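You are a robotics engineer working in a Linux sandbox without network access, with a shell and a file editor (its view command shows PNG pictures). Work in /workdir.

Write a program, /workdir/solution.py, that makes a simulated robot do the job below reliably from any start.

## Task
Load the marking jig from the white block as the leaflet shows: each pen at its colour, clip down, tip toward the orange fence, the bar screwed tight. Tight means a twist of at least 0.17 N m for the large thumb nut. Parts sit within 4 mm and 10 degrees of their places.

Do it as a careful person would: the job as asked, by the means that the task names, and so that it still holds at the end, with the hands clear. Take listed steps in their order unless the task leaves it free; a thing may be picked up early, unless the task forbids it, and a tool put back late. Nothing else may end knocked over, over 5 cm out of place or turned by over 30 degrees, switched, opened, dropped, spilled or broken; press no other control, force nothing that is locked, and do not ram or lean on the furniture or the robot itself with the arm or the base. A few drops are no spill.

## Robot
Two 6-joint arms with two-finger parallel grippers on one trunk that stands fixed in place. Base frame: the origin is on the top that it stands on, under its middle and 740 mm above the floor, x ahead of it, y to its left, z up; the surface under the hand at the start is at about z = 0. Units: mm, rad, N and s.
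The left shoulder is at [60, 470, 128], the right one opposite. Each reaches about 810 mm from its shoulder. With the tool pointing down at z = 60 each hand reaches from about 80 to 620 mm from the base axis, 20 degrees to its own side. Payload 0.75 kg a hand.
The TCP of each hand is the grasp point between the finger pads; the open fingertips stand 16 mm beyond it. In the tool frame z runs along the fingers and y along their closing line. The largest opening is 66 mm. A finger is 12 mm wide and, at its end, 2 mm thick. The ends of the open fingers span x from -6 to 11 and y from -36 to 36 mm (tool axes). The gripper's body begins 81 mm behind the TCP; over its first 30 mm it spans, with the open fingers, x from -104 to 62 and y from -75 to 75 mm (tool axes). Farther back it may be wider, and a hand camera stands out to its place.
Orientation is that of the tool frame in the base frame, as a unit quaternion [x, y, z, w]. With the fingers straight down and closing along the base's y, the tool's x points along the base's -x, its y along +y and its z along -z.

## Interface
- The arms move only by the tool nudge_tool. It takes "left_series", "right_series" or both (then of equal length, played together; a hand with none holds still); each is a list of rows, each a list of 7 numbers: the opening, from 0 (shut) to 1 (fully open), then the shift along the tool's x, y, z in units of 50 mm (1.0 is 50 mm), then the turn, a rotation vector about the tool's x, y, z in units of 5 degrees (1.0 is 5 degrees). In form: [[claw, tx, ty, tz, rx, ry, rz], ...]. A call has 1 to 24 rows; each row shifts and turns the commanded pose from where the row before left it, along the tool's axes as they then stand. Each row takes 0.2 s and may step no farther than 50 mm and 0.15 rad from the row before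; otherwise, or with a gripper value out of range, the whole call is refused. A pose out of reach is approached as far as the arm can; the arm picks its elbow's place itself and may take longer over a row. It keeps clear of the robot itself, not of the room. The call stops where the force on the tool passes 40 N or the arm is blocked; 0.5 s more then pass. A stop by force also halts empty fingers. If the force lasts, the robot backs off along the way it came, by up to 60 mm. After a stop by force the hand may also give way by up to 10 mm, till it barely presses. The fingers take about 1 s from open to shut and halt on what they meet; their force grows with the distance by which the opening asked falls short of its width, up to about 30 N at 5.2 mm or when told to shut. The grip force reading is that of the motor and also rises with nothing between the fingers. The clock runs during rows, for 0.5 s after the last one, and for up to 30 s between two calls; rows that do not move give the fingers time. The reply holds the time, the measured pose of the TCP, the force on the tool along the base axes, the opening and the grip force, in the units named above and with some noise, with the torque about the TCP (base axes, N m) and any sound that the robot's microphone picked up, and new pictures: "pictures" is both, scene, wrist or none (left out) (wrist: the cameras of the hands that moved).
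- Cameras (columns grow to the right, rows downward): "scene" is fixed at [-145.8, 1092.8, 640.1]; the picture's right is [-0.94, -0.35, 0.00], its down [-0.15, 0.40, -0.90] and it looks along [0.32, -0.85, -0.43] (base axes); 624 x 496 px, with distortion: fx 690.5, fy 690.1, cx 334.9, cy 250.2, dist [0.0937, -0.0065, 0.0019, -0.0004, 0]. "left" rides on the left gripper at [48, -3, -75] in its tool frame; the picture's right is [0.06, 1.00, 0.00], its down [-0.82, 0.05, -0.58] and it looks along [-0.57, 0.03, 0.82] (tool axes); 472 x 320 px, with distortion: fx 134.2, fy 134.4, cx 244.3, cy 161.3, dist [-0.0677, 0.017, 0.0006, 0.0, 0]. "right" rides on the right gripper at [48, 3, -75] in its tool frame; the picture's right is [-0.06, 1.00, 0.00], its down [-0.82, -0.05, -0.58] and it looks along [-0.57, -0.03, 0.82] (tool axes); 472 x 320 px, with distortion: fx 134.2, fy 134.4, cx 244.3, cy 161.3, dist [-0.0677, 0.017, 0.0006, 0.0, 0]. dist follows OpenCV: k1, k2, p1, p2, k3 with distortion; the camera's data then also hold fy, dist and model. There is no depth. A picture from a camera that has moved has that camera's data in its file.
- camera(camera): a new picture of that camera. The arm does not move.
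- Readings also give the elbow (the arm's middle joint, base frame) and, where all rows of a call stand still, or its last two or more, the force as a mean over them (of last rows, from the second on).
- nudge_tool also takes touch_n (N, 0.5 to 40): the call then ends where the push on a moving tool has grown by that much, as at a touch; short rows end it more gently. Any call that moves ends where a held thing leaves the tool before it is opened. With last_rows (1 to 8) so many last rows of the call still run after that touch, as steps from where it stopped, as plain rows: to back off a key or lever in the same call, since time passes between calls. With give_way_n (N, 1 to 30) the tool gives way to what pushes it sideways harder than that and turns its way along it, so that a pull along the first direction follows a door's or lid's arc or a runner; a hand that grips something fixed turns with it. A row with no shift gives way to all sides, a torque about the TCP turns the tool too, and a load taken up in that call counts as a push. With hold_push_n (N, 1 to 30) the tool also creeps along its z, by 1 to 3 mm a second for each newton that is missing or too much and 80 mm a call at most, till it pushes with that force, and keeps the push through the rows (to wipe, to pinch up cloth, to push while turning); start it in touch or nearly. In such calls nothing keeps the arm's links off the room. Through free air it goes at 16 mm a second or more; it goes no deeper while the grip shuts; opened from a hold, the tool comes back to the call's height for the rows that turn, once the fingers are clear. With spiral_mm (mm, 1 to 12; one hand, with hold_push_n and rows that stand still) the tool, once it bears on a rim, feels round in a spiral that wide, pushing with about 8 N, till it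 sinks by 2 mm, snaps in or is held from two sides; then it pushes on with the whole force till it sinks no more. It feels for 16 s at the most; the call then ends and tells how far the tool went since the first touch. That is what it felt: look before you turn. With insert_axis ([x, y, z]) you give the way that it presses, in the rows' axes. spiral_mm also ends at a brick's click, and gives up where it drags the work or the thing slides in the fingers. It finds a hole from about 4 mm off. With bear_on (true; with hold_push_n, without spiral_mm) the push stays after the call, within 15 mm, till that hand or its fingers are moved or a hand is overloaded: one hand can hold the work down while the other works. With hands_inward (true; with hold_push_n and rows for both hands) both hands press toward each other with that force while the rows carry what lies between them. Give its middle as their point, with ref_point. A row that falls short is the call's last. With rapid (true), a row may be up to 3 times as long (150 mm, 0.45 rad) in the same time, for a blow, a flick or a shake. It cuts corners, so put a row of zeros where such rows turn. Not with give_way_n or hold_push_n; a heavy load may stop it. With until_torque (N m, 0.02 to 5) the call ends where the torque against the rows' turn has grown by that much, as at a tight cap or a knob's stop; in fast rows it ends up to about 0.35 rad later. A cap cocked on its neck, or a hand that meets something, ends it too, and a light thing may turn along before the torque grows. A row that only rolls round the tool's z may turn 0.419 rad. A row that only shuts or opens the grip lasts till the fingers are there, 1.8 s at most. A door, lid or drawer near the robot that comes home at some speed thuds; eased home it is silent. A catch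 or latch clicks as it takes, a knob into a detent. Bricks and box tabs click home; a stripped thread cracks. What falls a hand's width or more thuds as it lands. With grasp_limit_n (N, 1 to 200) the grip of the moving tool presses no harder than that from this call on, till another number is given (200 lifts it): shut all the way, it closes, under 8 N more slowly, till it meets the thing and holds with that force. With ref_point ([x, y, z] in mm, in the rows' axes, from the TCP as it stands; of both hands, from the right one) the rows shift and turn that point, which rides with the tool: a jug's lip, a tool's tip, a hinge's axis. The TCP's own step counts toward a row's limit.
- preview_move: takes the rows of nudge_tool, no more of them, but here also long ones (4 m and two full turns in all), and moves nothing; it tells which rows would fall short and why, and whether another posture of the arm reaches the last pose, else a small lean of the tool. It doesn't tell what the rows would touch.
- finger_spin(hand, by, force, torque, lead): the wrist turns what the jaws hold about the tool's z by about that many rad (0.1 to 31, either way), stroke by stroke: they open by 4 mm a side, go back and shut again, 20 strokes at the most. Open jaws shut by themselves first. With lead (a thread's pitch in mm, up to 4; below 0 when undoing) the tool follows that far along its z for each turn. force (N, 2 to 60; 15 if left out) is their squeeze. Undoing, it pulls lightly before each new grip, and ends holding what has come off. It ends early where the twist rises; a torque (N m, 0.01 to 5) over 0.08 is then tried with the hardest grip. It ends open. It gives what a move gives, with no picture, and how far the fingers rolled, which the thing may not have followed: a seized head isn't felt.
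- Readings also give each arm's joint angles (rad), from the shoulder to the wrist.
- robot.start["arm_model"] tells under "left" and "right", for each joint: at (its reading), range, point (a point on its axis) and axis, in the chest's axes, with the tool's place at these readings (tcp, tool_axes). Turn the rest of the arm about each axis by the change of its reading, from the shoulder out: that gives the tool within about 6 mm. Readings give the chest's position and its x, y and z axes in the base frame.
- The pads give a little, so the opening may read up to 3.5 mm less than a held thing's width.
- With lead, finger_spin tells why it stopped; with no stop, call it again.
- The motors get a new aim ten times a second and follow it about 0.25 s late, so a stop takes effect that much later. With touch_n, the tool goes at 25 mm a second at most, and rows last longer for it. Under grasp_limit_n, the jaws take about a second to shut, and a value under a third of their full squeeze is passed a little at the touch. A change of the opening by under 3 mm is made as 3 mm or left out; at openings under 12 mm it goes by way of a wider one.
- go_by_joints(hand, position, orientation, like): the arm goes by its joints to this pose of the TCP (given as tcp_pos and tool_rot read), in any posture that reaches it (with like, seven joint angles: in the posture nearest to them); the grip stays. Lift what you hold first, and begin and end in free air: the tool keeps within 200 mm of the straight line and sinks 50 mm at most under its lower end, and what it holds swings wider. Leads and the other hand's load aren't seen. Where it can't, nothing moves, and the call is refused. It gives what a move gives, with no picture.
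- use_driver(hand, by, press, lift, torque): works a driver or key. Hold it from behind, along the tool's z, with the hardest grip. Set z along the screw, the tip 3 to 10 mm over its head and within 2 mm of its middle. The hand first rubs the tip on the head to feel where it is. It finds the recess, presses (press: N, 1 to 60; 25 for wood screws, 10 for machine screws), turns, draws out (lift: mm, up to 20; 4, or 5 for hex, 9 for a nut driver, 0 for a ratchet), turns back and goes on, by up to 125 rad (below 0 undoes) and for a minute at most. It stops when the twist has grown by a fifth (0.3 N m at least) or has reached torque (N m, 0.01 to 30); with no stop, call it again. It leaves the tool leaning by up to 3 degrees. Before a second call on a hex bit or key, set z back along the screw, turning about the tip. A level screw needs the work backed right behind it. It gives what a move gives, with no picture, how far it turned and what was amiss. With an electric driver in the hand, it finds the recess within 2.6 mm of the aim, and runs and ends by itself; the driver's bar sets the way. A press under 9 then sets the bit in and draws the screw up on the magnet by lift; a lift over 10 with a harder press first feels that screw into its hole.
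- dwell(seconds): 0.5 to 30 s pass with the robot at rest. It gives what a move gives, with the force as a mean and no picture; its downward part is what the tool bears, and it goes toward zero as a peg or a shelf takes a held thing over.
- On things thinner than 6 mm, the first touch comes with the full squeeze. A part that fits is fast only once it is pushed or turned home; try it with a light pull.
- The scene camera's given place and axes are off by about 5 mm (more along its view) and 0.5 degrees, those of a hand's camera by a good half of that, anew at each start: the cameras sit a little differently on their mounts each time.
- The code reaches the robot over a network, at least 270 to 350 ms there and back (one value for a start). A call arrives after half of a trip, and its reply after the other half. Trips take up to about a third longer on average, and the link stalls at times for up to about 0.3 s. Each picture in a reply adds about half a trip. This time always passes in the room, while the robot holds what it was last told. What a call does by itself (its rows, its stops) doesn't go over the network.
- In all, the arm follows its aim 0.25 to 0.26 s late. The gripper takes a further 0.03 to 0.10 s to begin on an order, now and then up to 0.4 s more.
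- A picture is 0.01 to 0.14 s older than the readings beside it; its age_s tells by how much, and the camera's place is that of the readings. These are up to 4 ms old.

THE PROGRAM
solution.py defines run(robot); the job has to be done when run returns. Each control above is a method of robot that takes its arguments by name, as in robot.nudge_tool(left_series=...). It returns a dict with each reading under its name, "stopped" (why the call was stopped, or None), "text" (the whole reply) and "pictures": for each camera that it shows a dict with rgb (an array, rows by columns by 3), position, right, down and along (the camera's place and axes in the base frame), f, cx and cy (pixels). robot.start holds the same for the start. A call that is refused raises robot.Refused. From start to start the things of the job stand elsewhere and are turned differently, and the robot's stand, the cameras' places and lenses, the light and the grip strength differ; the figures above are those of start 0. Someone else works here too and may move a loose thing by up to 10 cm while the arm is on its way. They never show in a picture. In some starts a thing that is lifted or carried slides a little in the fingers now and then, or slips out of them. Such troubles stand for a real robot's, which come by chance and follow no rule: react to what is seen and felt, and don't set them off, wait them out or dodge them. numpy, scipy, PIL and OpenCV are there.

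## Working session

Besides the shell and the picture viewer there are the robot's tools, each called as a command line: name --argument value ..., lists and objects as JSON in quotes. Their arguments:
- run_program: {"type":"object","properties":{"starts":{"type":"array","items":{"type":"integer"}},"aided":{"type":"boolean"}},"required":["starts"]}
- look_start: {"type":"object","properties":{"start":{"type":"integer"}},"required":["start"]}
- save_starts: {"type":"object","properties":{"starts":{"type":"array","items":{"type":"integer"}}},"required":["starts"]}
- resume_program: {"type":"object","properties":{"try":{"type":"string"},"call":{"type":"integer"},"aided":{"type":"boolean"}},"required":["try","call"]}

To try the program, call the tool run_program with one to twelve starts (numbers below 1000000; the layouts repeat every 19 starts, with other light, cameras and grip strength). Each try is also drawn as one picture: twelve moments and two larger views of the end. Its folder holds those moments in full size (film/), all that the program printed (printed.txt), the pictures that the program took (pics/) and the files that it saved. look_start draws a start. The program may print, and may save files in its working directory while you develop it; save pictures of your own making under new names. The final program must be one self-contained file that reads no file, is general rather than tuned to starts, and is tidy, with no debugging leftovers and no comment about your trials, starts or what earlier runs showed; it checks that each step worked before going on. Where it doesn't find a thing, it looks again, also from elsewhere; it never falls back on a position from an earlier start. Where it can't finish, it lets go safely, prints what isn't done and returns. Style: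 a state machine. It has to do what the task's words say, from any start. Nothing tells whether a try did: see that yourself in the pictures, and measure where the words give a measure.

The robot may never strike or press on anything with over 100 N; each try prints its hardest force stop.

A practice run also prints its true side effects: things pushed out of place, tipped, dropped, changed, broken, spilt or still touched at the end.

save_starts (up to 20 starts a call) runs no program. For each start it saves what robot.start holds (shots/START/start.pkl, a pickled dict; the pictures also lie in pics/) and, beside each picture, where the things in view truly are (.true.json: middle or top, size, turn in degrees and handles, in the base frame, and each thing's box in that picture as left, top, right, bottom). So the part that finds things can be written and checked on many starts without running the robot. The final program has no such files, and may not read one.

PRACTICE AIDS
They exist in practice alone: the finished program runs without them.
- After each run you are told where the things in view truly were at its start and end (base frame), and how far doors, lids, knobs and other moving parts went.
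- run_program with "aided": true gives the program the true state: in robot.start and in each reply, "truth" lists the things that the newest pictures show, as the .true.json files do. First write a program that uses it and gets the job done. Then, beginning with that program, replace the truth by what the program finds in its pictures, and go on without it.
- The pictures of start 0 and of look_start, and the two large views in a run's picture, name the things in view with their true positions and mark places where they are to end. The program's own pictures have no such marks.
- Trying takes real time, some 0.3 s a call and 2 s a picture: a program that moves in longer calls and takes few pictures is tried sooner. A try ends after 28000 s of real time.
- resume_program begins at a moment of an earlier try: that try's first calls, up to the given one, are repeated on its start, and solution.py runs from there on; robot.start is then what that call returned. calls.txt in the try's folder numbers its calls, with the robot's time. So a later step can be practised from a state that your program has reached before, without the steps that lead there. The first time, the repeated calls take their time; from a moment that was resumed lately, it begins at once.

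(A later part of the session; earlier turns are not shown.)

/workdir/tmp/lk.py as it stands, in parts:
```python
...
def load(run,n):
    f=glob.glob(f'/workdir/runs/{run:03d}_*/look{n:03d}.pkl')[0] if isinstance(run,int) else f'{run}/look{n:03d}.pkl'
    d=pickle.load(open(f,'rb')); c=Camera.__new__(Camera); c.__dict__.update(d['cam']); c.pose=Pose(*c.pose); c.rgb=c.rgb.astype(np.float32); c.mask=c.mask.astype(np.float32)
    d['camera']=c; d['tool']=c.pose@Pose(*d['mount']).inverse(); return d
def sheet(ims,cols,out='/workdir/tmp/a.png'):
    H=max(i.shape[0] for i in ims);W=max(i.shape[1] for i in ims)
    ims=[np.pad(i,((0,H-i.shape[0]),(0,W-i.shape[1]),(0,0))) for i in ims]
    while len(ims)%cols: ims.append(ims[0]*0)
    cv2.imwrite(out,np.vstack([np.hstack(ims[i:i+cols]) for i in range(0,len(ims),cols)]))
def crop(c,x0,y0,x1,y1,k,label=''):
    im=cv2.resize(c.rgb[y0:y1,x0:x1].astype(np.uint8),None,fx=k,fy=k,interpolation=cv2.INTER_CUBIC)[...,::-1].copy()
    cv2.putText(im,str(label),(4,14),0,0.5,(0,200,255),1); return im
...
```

run_program --starts '[3,5,14,18]' --aided true

```text
start 3: the program crashed; ended at 379 s after 152 calls; force stops 0; side effects: jig pen1 is still touched; picture: runs/008_start3/film.png
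truly, at the start (base frame, mm): thick pen middle [301.0, 231.0, 76.0], turned 8.0 degrees; thick pen middle [259.0, 280.0, 76.0], turned -14.0 degrees; thick pen middle [385.0, 230.0, 76.0], turned 20.0 degrees; thick pen middle [385.0, 279.0, 76.0], turned 0.0 degrees; thick pen middle [259.0, 231.0, 76.0], turned -6.0 degrees; thick pen middle [301.0, 279.0, 76.0], turned 12.0 degrees; thick pen middle [427.0, 232.0, 76.0], turned -18.0 degrees; thick pen middle [343.0, 231.0, 76.0], turned 5.0 degrees; thick pen middle [427.0, 278.0, 76.0], turned 16.0 degrees; thick pen middle [343.0, 279.0, 76.0], turned -9.0 degrees; clamp bar middle [460.0, 0.0, 22.0], turned -90.0 degrees; large thumb nut middle [310.0, -217.0, 16.0], turned -152.0 degrees; large thumb nut middle [111.0, -116.0, 8.0], turned 168.0 degrees; pen grip middle [405.0, -445.0, 33.0], turned -70.0 degrees; ink refill middle [404.0, -386.0, 52.0], turned -90.0 degrees; pen grip middle [355.0, -445.0, 33.0], turned -90.0 degrees
truly, at the end (base frame, mm): thick pen middle [311.0, 117.0, 27.0], turned -90.0 degrees; thick pen middle [261.0, 276.0, 129.0], turned 105.0 degrees; thick pen middle [313.0, 91.0, 27.0], turned 90.0 degrees; thick pen middle [388.0, 277.0, 76.0], turned 109.0 degrees; thick pen middle [262.0, 232.0, 76.0], turned -124.0 degrees; thick pen middle [304.0, 276.0, 76.0], turned 116.0 degrees; thick pen middle [430.0, 233.0, 76.0], turned -127.0 degrees; thick pen middle [345.0, 233.0, 76.0], turned -102.0 degrees; thick pen middle [428.0, 277.0, 76.0], turned 77.0 degrees; thick pen middle [345.0, 277.0, 76.0], turned 80.0 degrees; clamp bar middle [460.0, 0.0, 22.0], turned -90.0 degrees; large thumb nut middle [310.0, -217.0, 16.0], turned -152.0 degrees; large thumb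 nut middle [111.0, -116.0, 8.0], turned 168.0 degrees; ink refill middle [354.0, -386.0, 52.0], turned -90.0 degrees; pen grip middle [255.0, -445.0, 33.0], turned -80.0 degrees; pen grip middle [305.0, -445.0, 33.0], turned -60.0 degrees
  settle [0.93 0.12 3.15] -> [-0.26 -0.5   0.01] [0.07 0.04 0.1 ]
look 42 left t=347 n=682 good=0.84 tool [ 0.21 -0.03  0.49] [-0.   -0.06  0.08] sd [0.1  0.08 0.04]
      truth {'centre': [312.0, 91.0, 39.0], 'yaw': 89.0, 'tilt': 90, 'foot_top_z': [30.0, 48.0]}
placed t 350.6 miss [-1.59 -0.65 -1.22 -0.11  0.27  0.16] lag [-0. -2.  4.  1. -6.  3.] w 10.6 32.9 [-0.2, 0.1, 6.0] None
look 43 left t=351 n=674 good=0.87 tool [ 0.04  0.01 -0.29] [-0.07  0.02  0.11] sd [0.08 0.07 0.03]
      truth {'centre': [313.0, 91.0, 27.0], 'yaw': 90.0, 'tilt': 90, 'foot_top_z': [18.0, 36.0]}
open t 353.8 miss [-1.15 -0.5  -0.5   0.09  0.07 -0.04] lag [-0. -2.  4. -3. -4.  3.] w 17.6 0.1 [-0.2, -0.2, 0.5] None
look 44 left t=356 n=736 good=0.83 tool [ 0.27 -0.13  0.58] [-0.02  0.1  -0.01] sd [0.14 0.1  0.07]
      truth {'centre': [313.0, 91.0, 27.0], 'yaw': 90.0, 'tilt': 90, 'foot_top_z': [18.0, 35.0]}
== load 2 off 15
before t 369.3 miss [ 1.65  0.73 -2.07 -0.13  0.72  0.44] lag [ -8.  12. -15.   6.   3.  -6.] w 25.5 0.0 [-5.6, 0.0, 0.6] None
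look 45 left t=369 n=333 good=0.72 tool [-0.38 -0.88 -1.1 ] [-0.25  0.01  0.1 ] sd [0.17 0.15 0.2 ]
at t 373.2 miss [-0.22 -0.86  0.49 -0.49  0.62  0.19] lag [ 2.  5.  5.  9.  1. -4.] w 25.5 0.1 [0.4, 1.8, 3.5] None
grip t 374.9 miss [ 0.22 -0.36  1.92 -0.34  0.28  0.11] lag [ 1. -2.  3.  4.  1. -0.] w 10.6 32.8 [1.9, 0.3, 3.2] None
look 46 left t=375 n=247 good=0.66 tool [0.07 0.61 0.31] [ 0.05  0.09 -0.12] sd [0.17 0.15 0.16]
      truth {'centre': [261.0, 277.0, 76.0], 'yaw': 105.0, 'tilt': 1, 'foot_top_z': [6.0, 146.0]}
lifted t 379.2 miss [ 0.38  0.49  1.68 -0.69  0.14  0.24] lag [ -7. -23. -11.   5.  14.  -3.] w 10.6 32.8 [-0.3, -0.8, -6.3] None
wall 470 cpu 47 {'go_by_joints': (2, 2), 'nudge_tool': (104, 365), 'camera': (46, 57)}
Traceback (most recent call last):
  File "solution.py", line 1025, in run
    pens(robot) if n in (3, 5) else nuts(robot, n)
    ~~~~^^^^^^^
  File "solution.py", line 976, in pens
    L.swing(place.moved(Z * 30)); state(L, "over", place.moved(Z * 30)); L.look()
    ~~~~~~~^^^^^^^^^^^^^^^^^^^^^
  File "solution.py", line 797, in swing
    raise Trouble(f"the {self.side} hand finds no clear way to {pose.p.round()}")
<run_path>.Trouble: the left hand finds no clear way to [298.  65.  65.]

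start 5: the program crashed; ended at 358 s after 146 calls; force stops 0; side effects: jig pen1 is still touched; picture: runs/008_start5/film.png
truly, at the start (base frame, mm): thick pen middle [251.0, 281.0, 76.0], turned 8.0 degrees; thick pen middle [209.0, 330.0, 76.0], turned -14.0 degrees; thick pen middle [335.0, 280.0, 76.0], turned 20.0 degrees; thick pen middle [335.0, 329.0, 76.0], turned 0.0 degrees; thick pen middle [209.0, 281.0, 76.0], turned -6.0 degrees; thick pen middle [251.0, 329.0, 76.0], turned 12.0 degrees; thick pen middle [377.0, 282.0, 76.0], turned -18.0 degrees; thick pen middle [293.0, 281.0, 76.0], turned 5.0 degrees; thick pen middle [377.0, 328.0, 76.0], turned 16.0 degrees; thick pen middle [293.0, 329.0, 76.0], turned -9.0 degrees; clamp bar middle [375.0, 67.0, 20.0], turned -81.0 degrees; large thumb nut middle [402.0, -142.0, 8.0], turned -86.0 degrees; large thumb nut middle [107.0, 81.0, 8.0], turned -75.0 degrees; pen grip middle [355.0, -395.0, 33.0], turned -70.0 degrees; ink refill middle [354.0, -336.0, 52.0], turned -90.0 degrees; pen grip middle [305.0, -395.0, 33.0], turned -90.0 degrees
truly, at the end (base frame, mm): thick pen middle [260.0, 167.0, 27.0], turned 90.0 degrees; thick pen middle [211.0, 327.0, 130.0], turned 105.0 degrees; thick pen middle [262.0, 141.0, 27.0], turned 90.0 degrees; thick pen middle [337.0, 327.0, 76.0], turned 110.0 degrees; thick pen middle [212.0, 283.0, 76.0], turned -105.0 degrees; thick pen middle [254.0, 327.0, 76.0], turned 117.0 degrees; thick pen middle [380.0, 283.0, 76.0], turned -109.0 degrees; thick pen middle [295.0, 283.0, 76.0], turned -81.0 degrees; thick pen middle [378.0, 327.0, 76.0], turned 81.0 degrees; thick pen middle [295.0, 327.0, 76.0], turned 90.0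 degrees; clamp bar middle [375.0, 67.0, 20.0], turned -81.0 degrees; large thumb nut middle [402.0, -142.0, 8.0], turned -86.0 degrees; large thumb nut middle [107.0, 81.0, 8.0], turned -75.0 degrees; ink refill middle [254.0, -336.0, 52.0], turned -90.0 degrees; ink refill middle [304.0, -336.0, 52.0], turned -90.0 degrees; pen grip middle [205.0, -395.0, 33.0], turned -80.0 degrees
ne
   settle [ 1.47 -1.24  0.11] -> [ 0.61 -0.55  0.6 ] [-0.04 -0.15  0.24]
look 42 left t=329 n=583 good=0.74 tool [0.46 0.14 0.12] [-0.01  0.07  0.16] sd [0.11 0.09 0.04]
      truth {'centre': [261.0, 141.0, 37.0], 'yaw': 89.0, 'tilt': 90, 'foot_top_z': [27.0, 46.0]}
placed t 332.1 miss [-0.18 -0.72 -2.5   0.28  0.21  0.17] lag [ 2. 10. -2. -0. -5.  8.] w 10.9 21.7 [-0.5, 0.4, 7.4] None
look 43 left t=332 n=556 good=0.76 tool [-0.08  0.08 -0.39] [ 0.14 -0.02 -0.02] sd [0.11 0.08 0.03]
      truth {'centre': [262.0, 141.0, 27.0], 'yaw': 88.0, 'tilt': 90, 'foot_top_z': [18.0, 37.0]}
open t 334.4 miss [ 0.31 -1.29  0.84 -0.22  0.19  0.19] lag [ 1.  2. -3.  2. -5.  4.] w 17.7 0.0 [0.3, 0.4, 2.7] None
look 44 left t=336 n=638 good=0.75 tool [-0.24 -0.44  0.14] [-0.02  0.14 -0.04] sd [0.16 0.12 0.07]
      truth {'centre': [262.0, 141.0, 27.0], 'yaw': 90.0, 'tilt': 90, 'foot_top_z': [18.0, 35.0]}
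== load 2 off 15
before t 348.8 miss [-0.27 -0.43 -1.32 -0.53  0.43  0.38] lag [-7. 12. -3.  9.  1. -5.] w 25.8 0.0 [-2.8, -2.2, 1.5] None
look 45 left t=349 n=319 good=0.69 tool [1.81 0.06 0.31] [-0.83 -0.21 -0.12] sd [0.17 0.15 0.22]
at t 352.7 miss [-0.62 -1.18 -0.57 -0.29  0.04  0.26] lag [ 4.  5. 10. 12. -9. -4.] w 25.8 0.0 [0.3, 2.7, 1.9] None
grip t 354.2 miss [-0.35 -0.6   0.15 -0.38 -0.13  0.07] lag [ 0.  5.  7.  9. -4. -7.] w 10.9 22.1 [0.0, 0.9, 4.6] None
look 46 left t=354 n=212 good=0.69 tool [ 0.03 -0.16 -0.16] [-0.03 -0.12  0.  ] sd [0.14 0.15 0.18]
      truth {'centre': [212.0, 326.0, 76.0], 'yaw': 106.0, 'tilt': 2, 'foot_top_z': [6.0, 146.0]}
lifted t 358.2 miss [ 0.09 -1.16  0.77 -0.72 -0.41  0.17] lag [ -2. -16.  -3.  10.   4.  -4.] w 10.9 22.4 [0.7, 0.6, -5.2] None
wall 455 cpu 48 {'go_by_joints': (2, 2), 'nudge_tool': (98, 345), 'camera': (46, 61)}
Traceback (most recent call last):
  File "solution.py", line 1025, in run
    pens(robot) if n in (3, 5) else nuts(robot, n)
    ~~~~^^^^^^^
  File "solution.py", line 976, in pens
    L.swing(place.moved(Z * 30)); state(L, "over", place.moved(Z * 30)); L.look()
    ~~~~~~~^^^^^^^^^^^^^^^^^^^^^
  File "solution.py", line 797, in swing
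    raise Trouble(f"the {self.side} hand finds no clear way to {pose.p.round()}")
<run_path>.Trouble: the left hand finds no clear way to [298.  65.  65.]

start 14: the program crashed; ended at 0 s after 0 calls; force stops 0; side effects: none; picture: runs/008_start14/film.png
truly, at the start (base frame, mm): thick pen middle [301.0, 231.0, 76.0], turned 8.0 degrees; thick pen middle [259.0, 280.0, 76.0], turned -14.0 degrees; thick pen middle [385.0, 230.0, 76.0], turned 20.0 degrees; thick pen middle [385.0, 279.0, 76.0], turned 0.0 degrees; thick pen middle [259.0, 231.0, 76.0], turned -6.0 degrees; thick pen middle [301.0, 279.0, 76.0], turned 12.0 degrees; thick pen middle [427.0, 232.0, 76.0], turned -18.0 degrees; thick pen middle [343.0, 231.0, 76.0], turned 5.0 degrees; thick pen middle [427.0, 278.0, 76.0], turned 16.0 degrees; thick pen middle [343.0, 279.0, 76.0], turned -9.0 degrees; clamp bar middle [460.0, 0.0, 22.0], turned -90.0 degrees; large thumb nut middle [178.0, -192.0, 8.0], turned -41.0 degrees; large thumb nut middle [247.0, -297.0, 8.0], turned -171.0 degrees; leaflet middle [609.0, 6.0, 133.0], turned -86.0 degrees; ink refill middle [304.0, -386.0, 52.0], turned -90.0 degrees; ink refill middle [254.0, -386.0, 52.0], turned -90.0 degrees
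truly, at the end (base frame, mm): thick pen middle [301.0, 231.0, 76.0], turned 8.0 degrees; thick pen middle [259.0, 280.0, 76.0], turned -14.0 degrees; thick pen middle [385.0, 230.0, 76.0], turned 20.0 degrees; thick pen middle [385.0, 279.0, 76.0], turned 0.0 degrees; thick pen middle [259.0, 231.0, 76.0], turned -6.0 degrees; thick pen middle [301.0, 279.0, 76.0], turned 12.0 degrees; thick pen middle [427.0, 232.0, 76.0], turned -18.0 degrees; thick pen middle [343.0, 231.0, 76.0], turned 5.0 degrees; thick pen middle [427.0, 278.0, 76.0], turned 16.0 degrees; thick pen middle [343.0, 279.0, 76.0], turned -9.0 degrees; clamp bar middle [460.0, 0.0, 22.0], turned -90.0 degrees; large thumb nut middle [178.0, -192.0, 8.0], turned -41.0 degrees; large thumb nut middle [247.0, -297.0, 8.0], turned -171.0 degrees; leaflet middle [609.0, 6.0, 133.0], turned -86.0 degrees; ink refill middle [304.0, -386.0, 52.0], turned -90.0 degrees; ink refill middle [254.0, -386.0, 52.0], turned -90.0 degrees
wall 0 cpu 0 {}
Traceback (most recent call last):
  File "solution.py", line 1025, in run
    pens(robot) if n in (3, 5) else nuts(robot, n)
                                    ~~~~^^^^^^^^^^
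  File "solution.py", line 986, in nuts
    S, L, R = begin(robot)
              ~~~~~^^^^^^^
  File "solution.py", line 907, in begin
    a.jump(a.pose().moved(Z * 20))
    ~~~~~~^^^^^^^^^^^^^^^^^^^^^^^^
  File "solution.py", line 828, in jump
    q = self.reach(pose)
  File "solution.py", line 744, in reach
    raise Trouble(f"the {self.side} hand cannot reach {pose.p.round()}")
<run_path>.Trouble: the right hand cannot reach [290. -10. 254.]

start 18: the program ran to its end; ended at 164 s after 52 calls; force stops 0; side effects: none; picture: runs/008_start18/film.png
truly, at the start (base frame, mm): thick pen middle [301.0, 231.0, 76.0], turned 8.0 degrees; thick pen middle [259.0, 280.0, 76.0], turned -14.0 degrees; thick pen middle [385.0, 230.0, 76.0], turned 20.0 degrees; thick pen middle [385.0, 279.0, 76.0], turned 0.0 degrees; thick pen middle [259.0, 231.0, 76.0], turned -6.0 degrees; thick pen middle [301.0, 279.0, 76.0], turned 12.0 degrees; thick pen middle [427.0, 232.0, 76.0], turned -18.0 degrees; thick pen middle [343.0, 231.0, 76.0], turned 5.0 degrees; thick pen middle [427.0, 278.0, 76.0], turned 16.0 degrees; thick pen middle [343.0, 279.0, 76.0], turned -9.0 degrees; clamp bar middle [460.0, 0.0, 22.0], turned -90.0 degrees; large thumb nut middle [157.0, -77.0, 8.0], turned -111.0 degrees; large thumb nut middle [191.0, -202.0, 8.0], turned 109.0 degrees; pen grip middle [405.0, -445.0, 33.0], turned -70.0 degrees; ink refill middle [404.0, -386.0, 52.0], turned -90.0 degrees; pen grip middle [355.0, -445.0, 33.0], turned -90.0 degrees
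truly, at the end (base frame, mm): thick pen middle [301.0, 231.0, 76.0], turned 8.0 degrees; thick pen middle [259.0, 280.0, 76.0], turned -14.0 degrees; thick pen middle [385.0, 230.0, 76.0], turned 20.0 degrees; thick pen middle [385.0, 279.0, 76.0], turned 0.0 degrees; thick pen middle [259.0, 231.0, 76.0], turned -6.0 degrees; thick pen middle [301.0, 279.0, 76.0], turned 12.0 degrees; thick pen middle [427.0, 232.0, 76.0], turned -18.0 degrees; thick pen middle [343.0, 231.0, 76.0], turned 5.0 degrees; thick pen middle [427.0, 278.0, 76.0], turned 16.0 degrees; thick pen middle [343.0, 279.0, 76.0], turned -9.0 degrees; clamp bar middle [346.0, -1.0, 41.0], turned -90.0 degrees; large thumb nut middle [157.0, -77.0, 8.0], turned -111.0 degrees; large thumb nut middle [347.0, -147.0, 60.0], turned -78.0 degrees; ink refill middle [354.0, -386.0, 52.0], turned -90.0 degrees; ink refill middle [304.0, -386.0, 52.0], turned -90.0 degrees; ink refill middle [404.0, -386.0, 52.0], turned -90.0 degrees
5.3   0.12 -0.16 -0.02] lag [ -3. -43. -13.   2.  -1.  -2.] w 23.1 32.6 [-1.7, -1.1, -5.5] None
look 14 right t=86 n=490 good=0.50 tool [-0.13 -0.17 -0.09] [ 0.16 -0.17  0.07] sd [0.32 0.22 0.23]
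      truth {'centre': [348.0, -148.0, 73.0], 'yaw': 108.0, 'tilt': 0, 'foot_top_z': [65.0, 80.0]}
on t 89.3 miss [ 1.28 -0.05  5.28  0.06 -0.49  0.27] lag [ -2.  -6.   3.  -4. -10.   1.] w 23.1 32.6 [0.5, 2.2, 2.5] None
look 15 right t=89 n=463 good=0.53 tool [-0.01 -0.2  -0.85] [0.18 0.02 0.04] sd [0.27 0.19 0.19]
      truth {'centre': [347.0, -147.0, 62.0], 'yaw': 108.0, 'tilt': 1, 'foot_top_z': [54.0, 70.0]}
t: 160.2
left_tcp_pos: [253.2, 297.3, 298.1]
left_tool_rot: [-0.023, 1.0, -0.01, 0.01]
left_ft_force: [0.6, 0.2, 0.1]
left_mean force: [0.11, 0.03, 0.05]
left_torque: [0.01, 0.03, 0.04]
left_gripper_width: 30.3
left_grasp_force: 0.0
left_joint angles: [0.728, -0.325, 0.0, 1.672, 0.002, 1.766, 0.771]
left_elbow: [31.0, 496.1, 431.1]
right_tcp_pos: [351.4, -154.2, 62.4]
right_tool_rot: [0.546, 0.837, -0.027, 0.002]
right_ft_force: [0.0, -5.3, 3.3]
right_mean force: [-0.09, -5.02, 3.1]
right_torque: [-0.01, -0.07, -0.12]
right_gripper_width: 23.4
right_grasp_force: 13.2
right_joint angles: [0.831, 0.38, 0.0, 1.613, -0.012, 1.203, 1.991]
right_elbow: [172.2, -347.1, 385.1]
chest position: [0.0, -0.1, 128.1]
chest axes: [[1.0, 0.0, 0.0], [0.0, 1.0, 0.0], [0.0, 0.0, 1.0]]
fingers rolled: 3.735
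strokes: 3
stopped: the grip shut on nothing {'stopped': 'the grip shut on nothing', 't': 160.2, 'right_tcp_pos': [351.4, -154.2, 62.4], 'right_tool_rot': [0.546, 0.837, -0.027, 0.002], 'right_ft_force': [0.0, -5.3, 3.3], 'right_mean force': [-0.09, -5.02, 3.1], 'right_torque': [-0.01, -0.07, -0.12], 'right_gripper_width': 23.4, 'right_grasp_force': 13.2, 'right_joint angles': [0.831, 0.38, 0.0, 1.613, -0.012, 1.203, 1.991], 'right_elbow': [172.2, -347.1, 385.1], 'fingers rolled': 3.735, 'strokes': 3}
spun t 160.2 miss [-3.04  5.09 13.7   1.88 -0.44 64.07] lag [0. 0. 0. 0. 0. 0.] w 23.4 13.2 [0.0, -5.3, 3.3] the grip shut on nothing
[ 0.83  0.38  1.61 -0.01  1.2   1.99]
look 16 right t=160 n=315 good=0.53 tool [ 0.4  -0.81 -0.02] [-0.36  0.21  0.07] sd [0.24 0.31 0.1 ]
      truth {'centre': [347.0, -147.0, 60.0], 'yaw': -78.0, 'tilt': 0, 'foot_top_z': [53.0, 68.0]}
look 17 right t=163 n=300 good=0.59 tool [-0.03  0.1   0.44] [-0.02  0.   -0.05] sd [0.49 0.58 0.2 ]
wall 208 cpu 8 {'go_by_joints': (2, 2), 'nudge_tool': (32, 95), 'camera': (17, 27), 'finger_spin': (1, 76)}
```

```bash
cd /workdir && cut -c1-260 runs/008_start18/printed.txt | head -60; tail -8 runs/008_start18/calls.txt | cut -c1-300; ls runs/008_start18/film; python3 tmp/lk.py 2>/dev/null; python3 - <<'E'
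import sys; sys.path.insert(0,'/workdir/tmp')
from lk import *
sheet([crop(load('runs/008_start18',n)['camera'],120,40,370,220,2,n) for n in range(9,18)],3)
E
```

```text
look 1 left t=8 n=406 good=0.84 tool [1.92 6.82 0.63] [ 1.05  0.77 -2.33] sd [1.62 0.82 0.5 ]
look 2 right t=5 n=364 good=0.86 tool [-1.68  2.74  1.46] [ 1.44 -0.6   2.69] sd [1.26 0.59 0.9 ]
offset [-0. -0.  0.]
      truth {'centre': [460.0, 0.0, 22.0], 'yaw': -90.0, 'tilt': 0, 'foot_top_z': [16.0, 28.0]}
look 3 left t=20 n=475 good=0.70 tool [ 5.13  2.8  -1.15] [ 0.27 -0.94 -0.09] sd [0.13 0.27 0.2 ]
   settle [ 1.   -1.69  5.69] -> [0.98 1.06 2.55] [-0.08  0.07  0.28]
   settle [0.98 1.06 2.55] -> [ 0.39  0.93 -0.81] [-0.07  0.16  0.48]
look 4 left t=28 n=399 good=0.63 tool [ 0.29 -0.26 -0.91] [-0.15  0.34  0.12] sd [0.12 0.28 0.23]
look 5 left t=35 n=696 good=0.49 tool [-0.62  0.88 -0.31] [-0.06 -0.21 -0.01] sd [0.29 0.24 0.16]
   settle [0.04 0.85 2.23] -> [0.53 0.58 3.99] [0.02 0.04 0.08]
   settle [0.53 0.58 3.99] -> [-1.51  0.12  1.04] [0.   0.01 0.01]
   settle [-1.51  0.12  1.04] -> [ 0.47 -1.71  1.23] [-0.08 -0.19  0.26]
   settle [ 0.47 -1.71  1.23] -> [ 0.02 -0.82  0.09] [-0.08  0.11 -0.01]
   settle [ 0.02 -0.82  0.09] -> [-1.07  1.09  1.53] [ 0.26  0.42 -0.05]
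   settle [-1.07  1.09  1.53] -> [0.79 0.58 3.  ] [ 0.37  0.12 -0.02]
look 6 left t=46 n=696 good=0.49 tool [-0.45  0.66 -0.49] [-0.01 -0.28 -0.06] sd [0.26 0.22 0.14]
      truth {'centre': [346.0, 1.0, 65.0], 'yaw': -90.0, 'tilt': 0, 'foot_top_z': [59.0, 72.0]}
down t 49.2 miss [ 0.14  0.81 -2.38  0.76  0.06 -0.16] lag [ -2.   5.  -2. -12.   1.   9.] w 19.5 33.0 [-4.9, 4.5, 10.5] None
look 7 left t=53 n=709 good=0.50 tool [-0.45  0.52  0.18] [ 0.07 -0.34 -0.02] sd [0.28 0.22 0.11]
      truth {'centre': [346.0, 1.0, 41.0], 'yaw': -90.0, 'tilt': 0, 'foot_top_z': [35.0, 47.0]}
look 8 right t=62 n=559 good=0.68 tool [3.85 0.49 1.15] [-0.26  0.22 -0.15] sd [0.86 0.51 0.62]
      truth {'centre': [191.0, -202.0, 8.0], 'yaw': 109.0, 'tilt': 0, 'foot_top_z': [0.0, 15.0]}
look 9 right t=66 n=158 good=0.77 tool [-0.32  1.22 -0.77] [-0.11  0.19 -0.04] sd [0.53 0.59 0.65]
at t 69.8 miss [ 0.21 -0.56  1.08  0.23 -0.04  0.24] lag [ -5.  -6.   7.   1.  -8. -10.] w 45.0 0.0 [0.4, 1.9, 3.6] None
look 10 right t=70 n=83 good=0.71 tool [ 0.06  0.05 -0.26] [-0.08  0.12  0.05] sd [0.78 0.8  1.22]
grip t 72.1 miss [ 0.75 -0.46  2.48 -0.07 -0.26  0.1 ] lag [-3. -6.  2. -6.  1. -1.] w 23.1 32.8 [1.0, 2.0, 5.8] None
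look 11 right t=72 n=70 good=0.80 tool [-0.15 -0.11  0.25] [-0.09 -0.02  0.02] sd [0.52 0.86 0.72]
look 12 right t=76 n=333 good=0.86 tool [ 0.62  0.4  -0.62] [0.17 0.14 0.01] sd [0.62 0.36 0.56]
      truth {'centre': [193.0, -202.0, 98.0], 'yaw': 108.0, 'tilt': 0, 'foot_top_z': [91.0, 106.0]}
look 13 right t=80 n=521 good=0.50 tool [-0.46 -1.4  -0.25] [-0.14 -0.64  0.02] sd [0.43 0.27 0.26]
   settle [0.32 0.91 3.69] -> [1.1  0.26 2.65] [ 0.12 -0.15 -0.11]
   settle [1.1  0.26 2.65] -> [0.31 0.31 0.7 ] [ 0.12 -0.16 -0.02]
over t 86.2 miss [ 0.31  0.31 -5.3   0.12 -0.16 -0.02] lag [ -3. -43. -13.   2.  -1.  -2.] w 23.1 32.6 [-1.7, -1.1, -5.5] None
look 14 right t=86 n=490 good=0.50 tool [-0.13 -0.17 -0.09] [ 0.16 -0.17  0.07] sd [0.32 0.22 0.23]
      truth {'centre': [348.0, -148.0, 73.0], 'yaw': 108.0, 'tilt': 0, 'foot_top_z': [65.0, 80.0]}
on t 89.3 miss [ 1.28 -0.05  5.28  0.06 -0.49  0.27] lag [ -2.  -6.   3.  -4. -10.   1.] w 23.1 32.6 [0.5, 2.2, 2.5] None
look 15 right t=89 n=463 good=0.53 tool [-0.01 -0.2  -0.85] [0.18 0.02 0.04] sd [0.27 0.19 0.19]
      truth {'centre': [347.0, -147.0, 62.0], 'yaw': 108.0, 'tilt': 1, 'foot_top_z': [54.0, 70.0]}
t: 160.2
left_tcp_pos: [253.2, 297.3, 298.1]
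left_tool_rot: [-0.023, 1.0, -0.01, 0.01]
left_ft_force: [0.6, 0.2, 0.1]
left_mean force: [0.11, 0.03, 0.05]
left_torque: [0.01, 0.03, 0.04]
left_gripper_width: 30.3
left_grasp_force: 0.0
left_joint angles: [0.728, -0.325, 0.0, 1.672, 0.002, 1.766, 0.771]
left_elbow: [31.0, 496.1, 431.1]
right_tcp_pos: [351.4, -154.2, 62.4]
right_tool_rot: [0.546, 0.837, -0.027, 0.002]
right_ft_force: [0.0, -5.3, 3.3]
right_mean force: [-0.09, -5.02, 3.1]
right_torque: [-0.01, -0.07, -0.12]
right_gripper_width: 23.4
right_grasp_force: 13.2
right_joint angles: [0.831, 0.38, 0.0, 1.613, -0.012, 1.203, 1.991]
right_elbow: [172.2, -347.1, 385.1]
chest position: [0.0, -0.1, 128.1]
chest axes: [[1.0, 0.0, 0.0], [0.0, 1.0, 0.0], [0.0, 0.0, 1.0]]
fingers rolled: 3.735
45 86.2 s nudge_tool
46 86.6 s camera
47 89.3 s nudge_tool
48 89.6 s camera
49 160.2 s finger_spin
50 160.6 s camera
51 163.4 s nudge_tool
52 163.7 s camera
00_0s.png
01_5s.png
02_20s.png
03_26s.png
04_32s.png
05_43s.png
06_49s.png
07_66s.png
08_72s.png
09_80s.png
10_160s.png
11_164s.png
```

View /workdir/tmp/a.png

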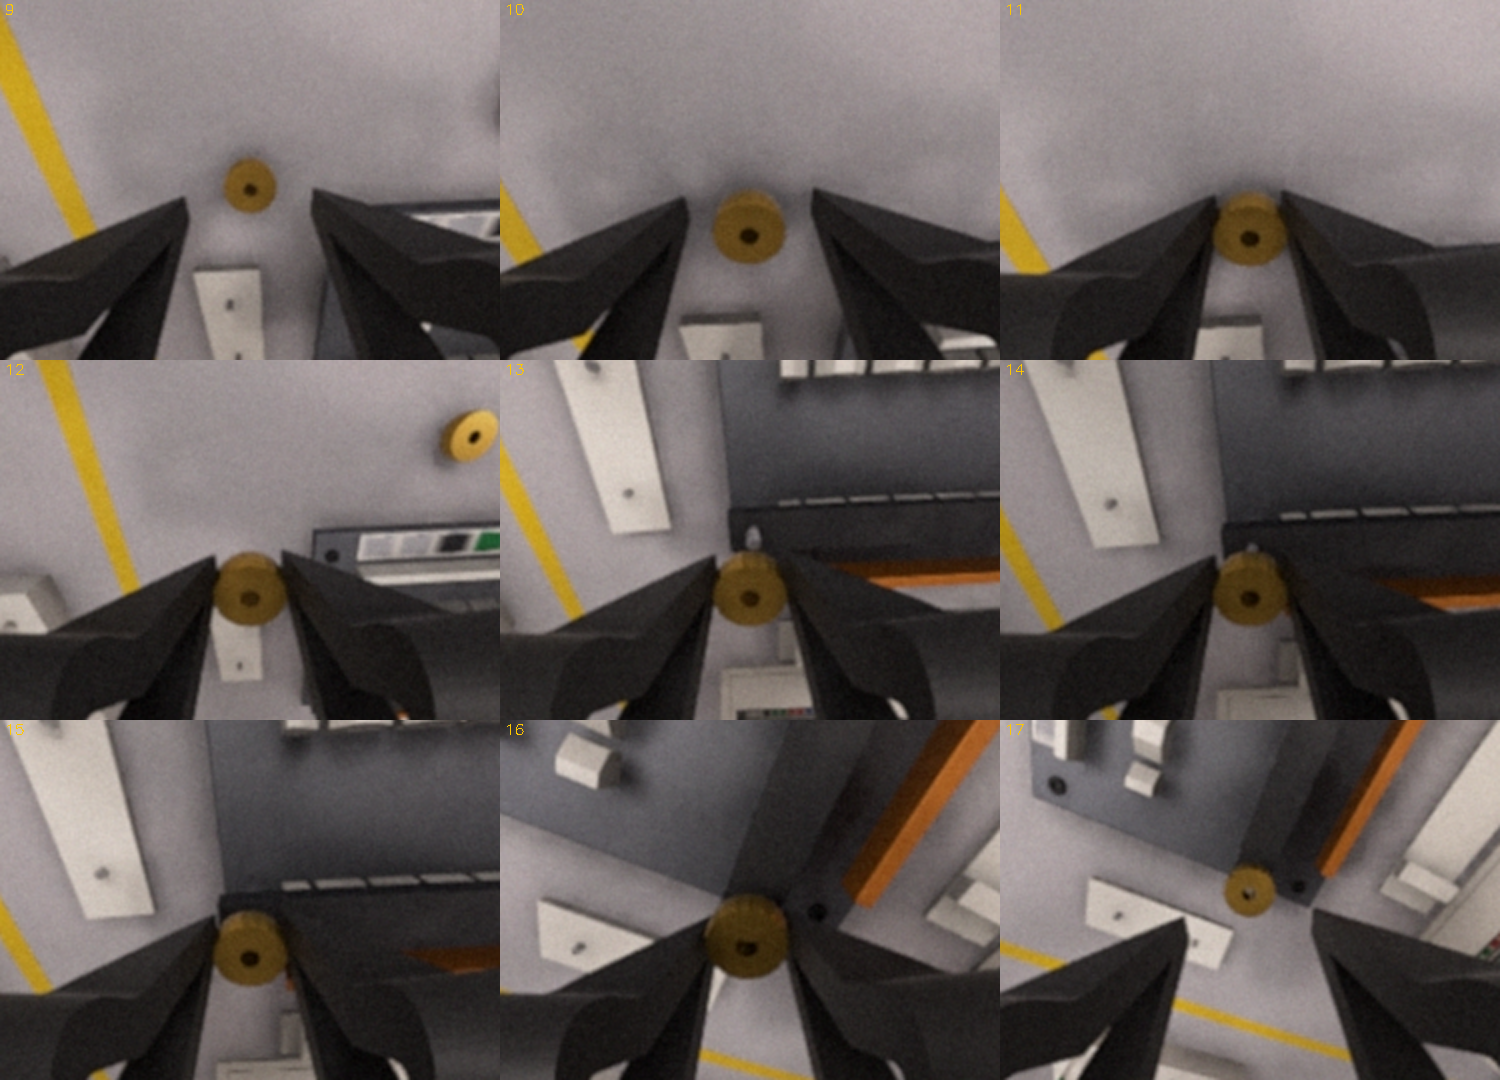

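View /workdir/runs/008_start18/film.png

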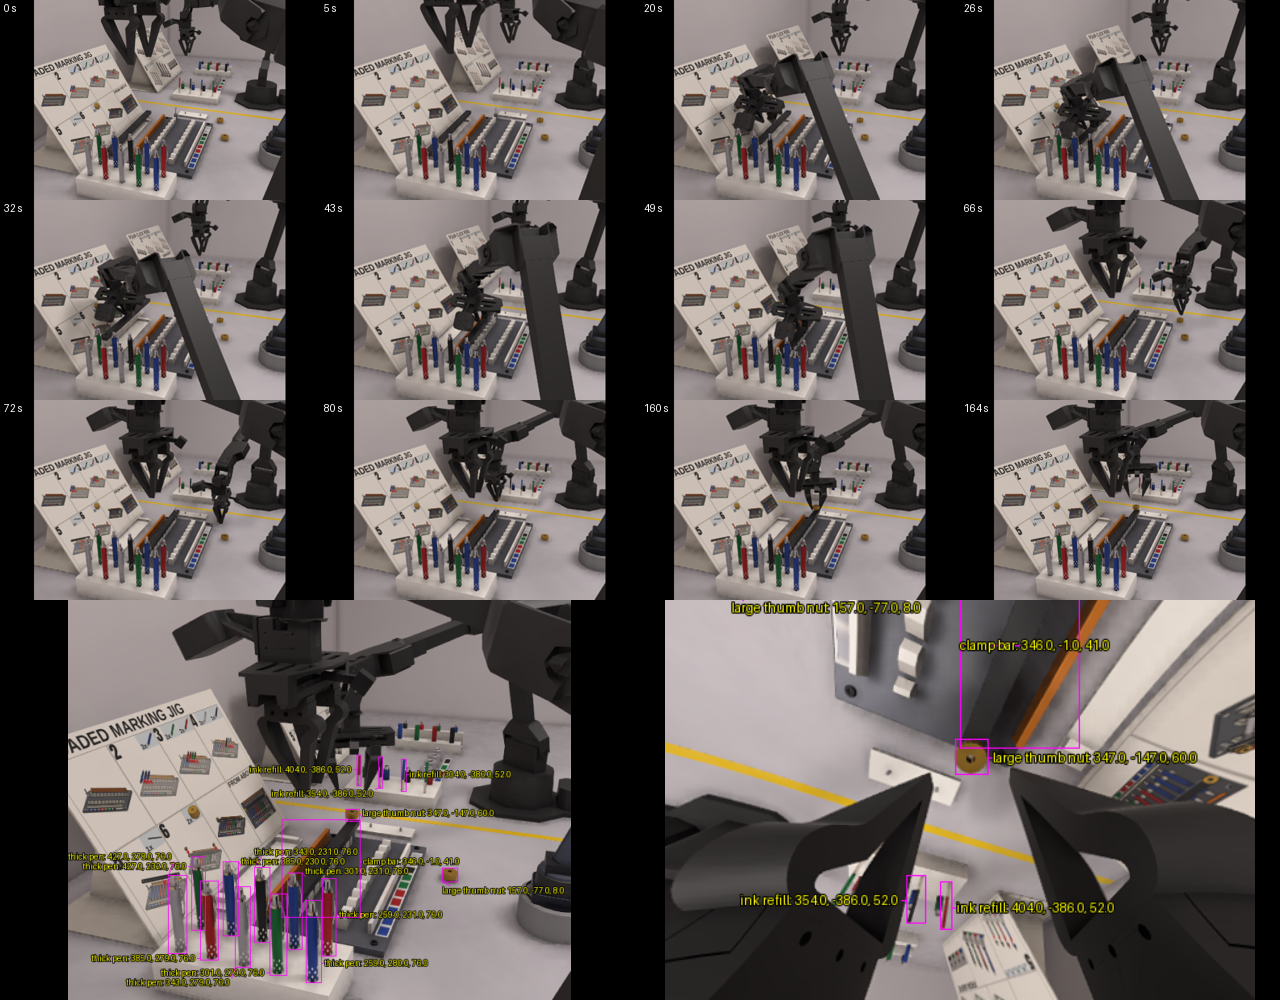

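```bash
cd /workdir && cat > solution.py <<'E'
import numpy as np
def run(robot):
    D=np.radians(5)
    def tr(tag,r,look=True):
        t=''
        if look:
            c=robot.camera(camera='right'); t=[(x['centre'],x['yaw'],x['tilt'],x['foot_top_z']) for x in c['truth'] if x['name']=='large thumb nut' and x['centre'][2]>30]
        print(tag,r['t'],r['right_tcp_pos'],'q6',r['right_joint angles'][6],'w',r['right_gripper_width'],r['right_grasp_force'],'F',r['right_ft_force'],'T',r['right_torque'],r['stopped'],t, r['text'].split('chest axes')[-1].split('\n',1)[-1] if r['stopped'] else '')
        return r
    def roll(claw,angle,step=0.4,**k):
        n=int(np.ceil(abs(angle)/step))
        return robot.nudge_tool(right_series=[[claw,0,0,0,0,0,angle/n/D]]*n,**k)
    def hold(claw,dz=0,**k): return robot.nudge_tool(right_series=[[claw,0,0,dz/50,0,0,0]]*1,**k)
    r=tr('start',robot.start)
    for k in range(12):
        r=tr('roll',roll(0,2.8-r['right_joint angles'][6],until_torque=0.12))
        if r['stopped']: break
        r=tr('open',hold(36/66),False)
        r=tr('back',roll(36/66,-2.8-r['right_joint angles'][6]),False)
        r=tr('shut',hold(0,grasp_limit_n=10),False)
    for tq in (0.1,0.15,0.2,0.3):
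        r=tr('open',hold(36/66),False)
        r=tr('back',roll(36/66,-0.5-r['right_joint angles'][6]),False)
        r=tr('shut',hold(0,grasp_limit_n=200),False)
        r=tr(f'tight {tq}',roll(0,1.2,0.05,until_torque=tq))
    r=tr('open',hold(36/66),False)
    r=tr('up',hold(36/66,-45))
E
```

```text
(no output)
```

resume_program --try "008_start18" --call 48 --aided true

```text
start 18: the program ran to its end; ended at 204 s after 61 calls; force stops 0; side effects: none; picture: runs/009_start18/film.png
truly, at the start (base frame, mm): thick pen middle [301.0, 231.0, 76.0], turned 8.0 degrees; thick pen middle [259.0, 280.0, 76.0], turned -14.0 degrees; thick pen middle [385.0, 230.0, 76.0], turned 20.0 degrees; thick pen middle [385.0, 279.0, 76.0], turned 0.0 degrees; thick pen middle [259.0, 231.0, 76.0], turned -6.0 degrees; thick pen middle [301.0, 279.0, 76.0], turned 12.0 degrees; thick pen middle [427.0, 232.0, 76.0], turned -18.0 degrees; thick pen middle [343.0, 231.0, 76.0], turned 5.0 degrees; thick pen middle [427.0, 278.0, 76.0], turned 16.0 degrees; thick pen middle [343.0, 279.0, 76.0], turned -9.0 degrees; clamp bar middle [460.0, 0.0, 22.0], turned -90.0 degrees; large thumb nut middle [157.0, -77.0, 8.0], turned -111.0 degrees; large thumb nut middle [191.0, -202.0, 8.0], turned 109.0 degrees; pen grip middle [405.0, -445.0, 33.0], turned -70.0 degrees; ink refill middle [404.0, -386.0, 52.0], turned -90.0 degrees; pen grip middle [355.0, -445.0, 33.0], turned -90.0 degrees
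truly, at the end (base frame, mm): thick pen middle [301.0, 231.0, 76.0], turned 8.0 degrees; thick pen middle [259.0, 280.0, 76.0], turned -14.0 degrees; thick pen middle [385.0, 230.0, 76.0], turned 20.0 degrees; thick pen middle [385.0, 279.0, 76.0], turned 0.0 degrees; thick pen middle [259.0, 231.0, 76.0], turned -6.0 degrees; thick pen middle [301.0, 279.0, 76.0], turned 12.0 degrees; thick pen middle [427.0, 232.0, 76.0], turned -18.0 degrees; thick pen middle [343.0, 231.0, 76.0], turned 5.0 degrees; thick pen middle [427.0, 278.0, 76.0], turned 16.0 degrees; thick pen middle [343.0, 279.0, 76.0], turned -9.0 degrees; clamp bar middle [346.0, 1.0, 41.0], turned -90.0 degrees; large thumb nut middle [157.0, -77.0, 8.0], turned -111.0 degrees; large thumb nut middle [347.0, -147.0, 55.0], turned 87.0 degrees; ink refill middle [354.0, -386.0, 52.0], turned -90.0 degrees; ink refill middle [304.0, -386.0, 52.0], turned -90.0 degrees; ink refill middle [404.0, -386.0, 52.0], turned -90.0 degrees
 is now the measured one [([347.0, -147.0, 55.0], 93.0, 0, [47.0, 62.0])] stopped in row 3 (right hand): the torque grew by the amount asked; the commanded pose is now the measured one
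open 182.8 [348.8, -147.8, 64.5] q6 -0.408 w 36.3 0.1 F [-2.0, -3.2, 0.0] T [0.17, -0.13, 0.02] None  
back 183.8 [349.0, -147.8, 64.6] q6 -0.501 w 36.3 0.1 F [-0.8, -0.3, 0.4] T [0.03, 0.03, -0.01] None  
shut 185.3 [348.7, -147.6, 64.7] q6 -0.504 w 23.4 33.4 F [0.5, -0.2, 0.8] T [0.05, 0.21, -0.07] None  
tight 0.15 186.7 [348.7, -148.2, 64.7] q6 -0.452 w 23.1 32.5 F [-3.0, -3.3, 0.2] T [0.15, -0.13, -0.25] stopped in row 3 (right hand): the torque grew by the amount asked; the commanded pose is now the measured one [([347.0, -147.0, 55.0], 92.0, 0, [47.0, 62.0])] stopped in row 3 (right hand): the torque grew by the amount asked; the commanded pose is now the measured one
open 188.9 [348.7, -148.2, 64.9] q6 -0.459 w 36.3 0.0 F [-2.6, -3.6, -0.8] T [0.12, -0.13, 0.03] None  
back 190.2 [348.8, -147.8, 65.0] q6 -0.51 w 36.3 0.0 F [-1.6, -3.2, -0.5] T [0.06, -0.02, -0.08] None  
shut 191.5 [348.7, -147.7, 65.1] q6 -0.515 w 23.4 32.8 F [-3.9, -3.7, -0.5] T [0.18, -0.32, -0.03] None  
tight 0.2 193.2 [348.7, -148.1, 65.1] q6 -0.422 w 23.1 33.2 F [-0.5, -1.8, 0.1] T [0.25, -0.1, -0.08] stopped in row 3 (right hand): the torque grew by the amount asked; the commanded pose is now the measured one [([347.0, -147.0, 55.0], 91.0, 0, [47.0, 62.0])] stopped in row 3 (right hand): the torque grew by the amount asked; the commanded pose is now the measured one
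open 195.0 [348.7, -148.1, 65.2] q6 -0.428 w 36.3 0.1 F [-2.6, -2.5, -1.1] T [0.16, -0.09, -0.07] None  
back 196.2 [348.9, -148.2, 65.4] q6 -0.497 w 36.3 0.0 F [-0.6, -1.1, -0.2] T [0.05, 0.01, -0.04] None  
shut 197.6 [348.6, -148.0, 65.4] q6 -0.501 w 23.4 33.0 F [-2.6, -2.8, -0.1] T [0.14, 0.03, -0.05] None  
tight 0.3 200.0 [348.6, -148.3, 65.3] q6 -0.328 w 23.1 32.7 F [-0.3, -0.8, -0.3] T [0.14, -0.17, -0.18] stopped in row 5 (right hand): the torque grew by the amount asked; the commanded pose is now the measured one [([347.0, -147.0, 55.0], 87.0, 0, [47.0, 62.0])] stopped in row 5 (right hand): the torque grew by the amount asked; the commanded pose is now the measured one
open 201.8 [348.7, -148.3, 65.4] q6 -0.335 w 36.3 0.1 F [-1.1, -2.8, -1.2] T [0.11, -0.05, -0.04] None  
up 202.9 [348.0, -148.8, 96.1] q6 -0.335 w 36.3 0.1 F [0.1, -1.4, -3.7] T [0.12, -0.09, -0.03] None [([347.0, -147.0, 55.0], 87.0, 0, [47.0, 62.0])]
```

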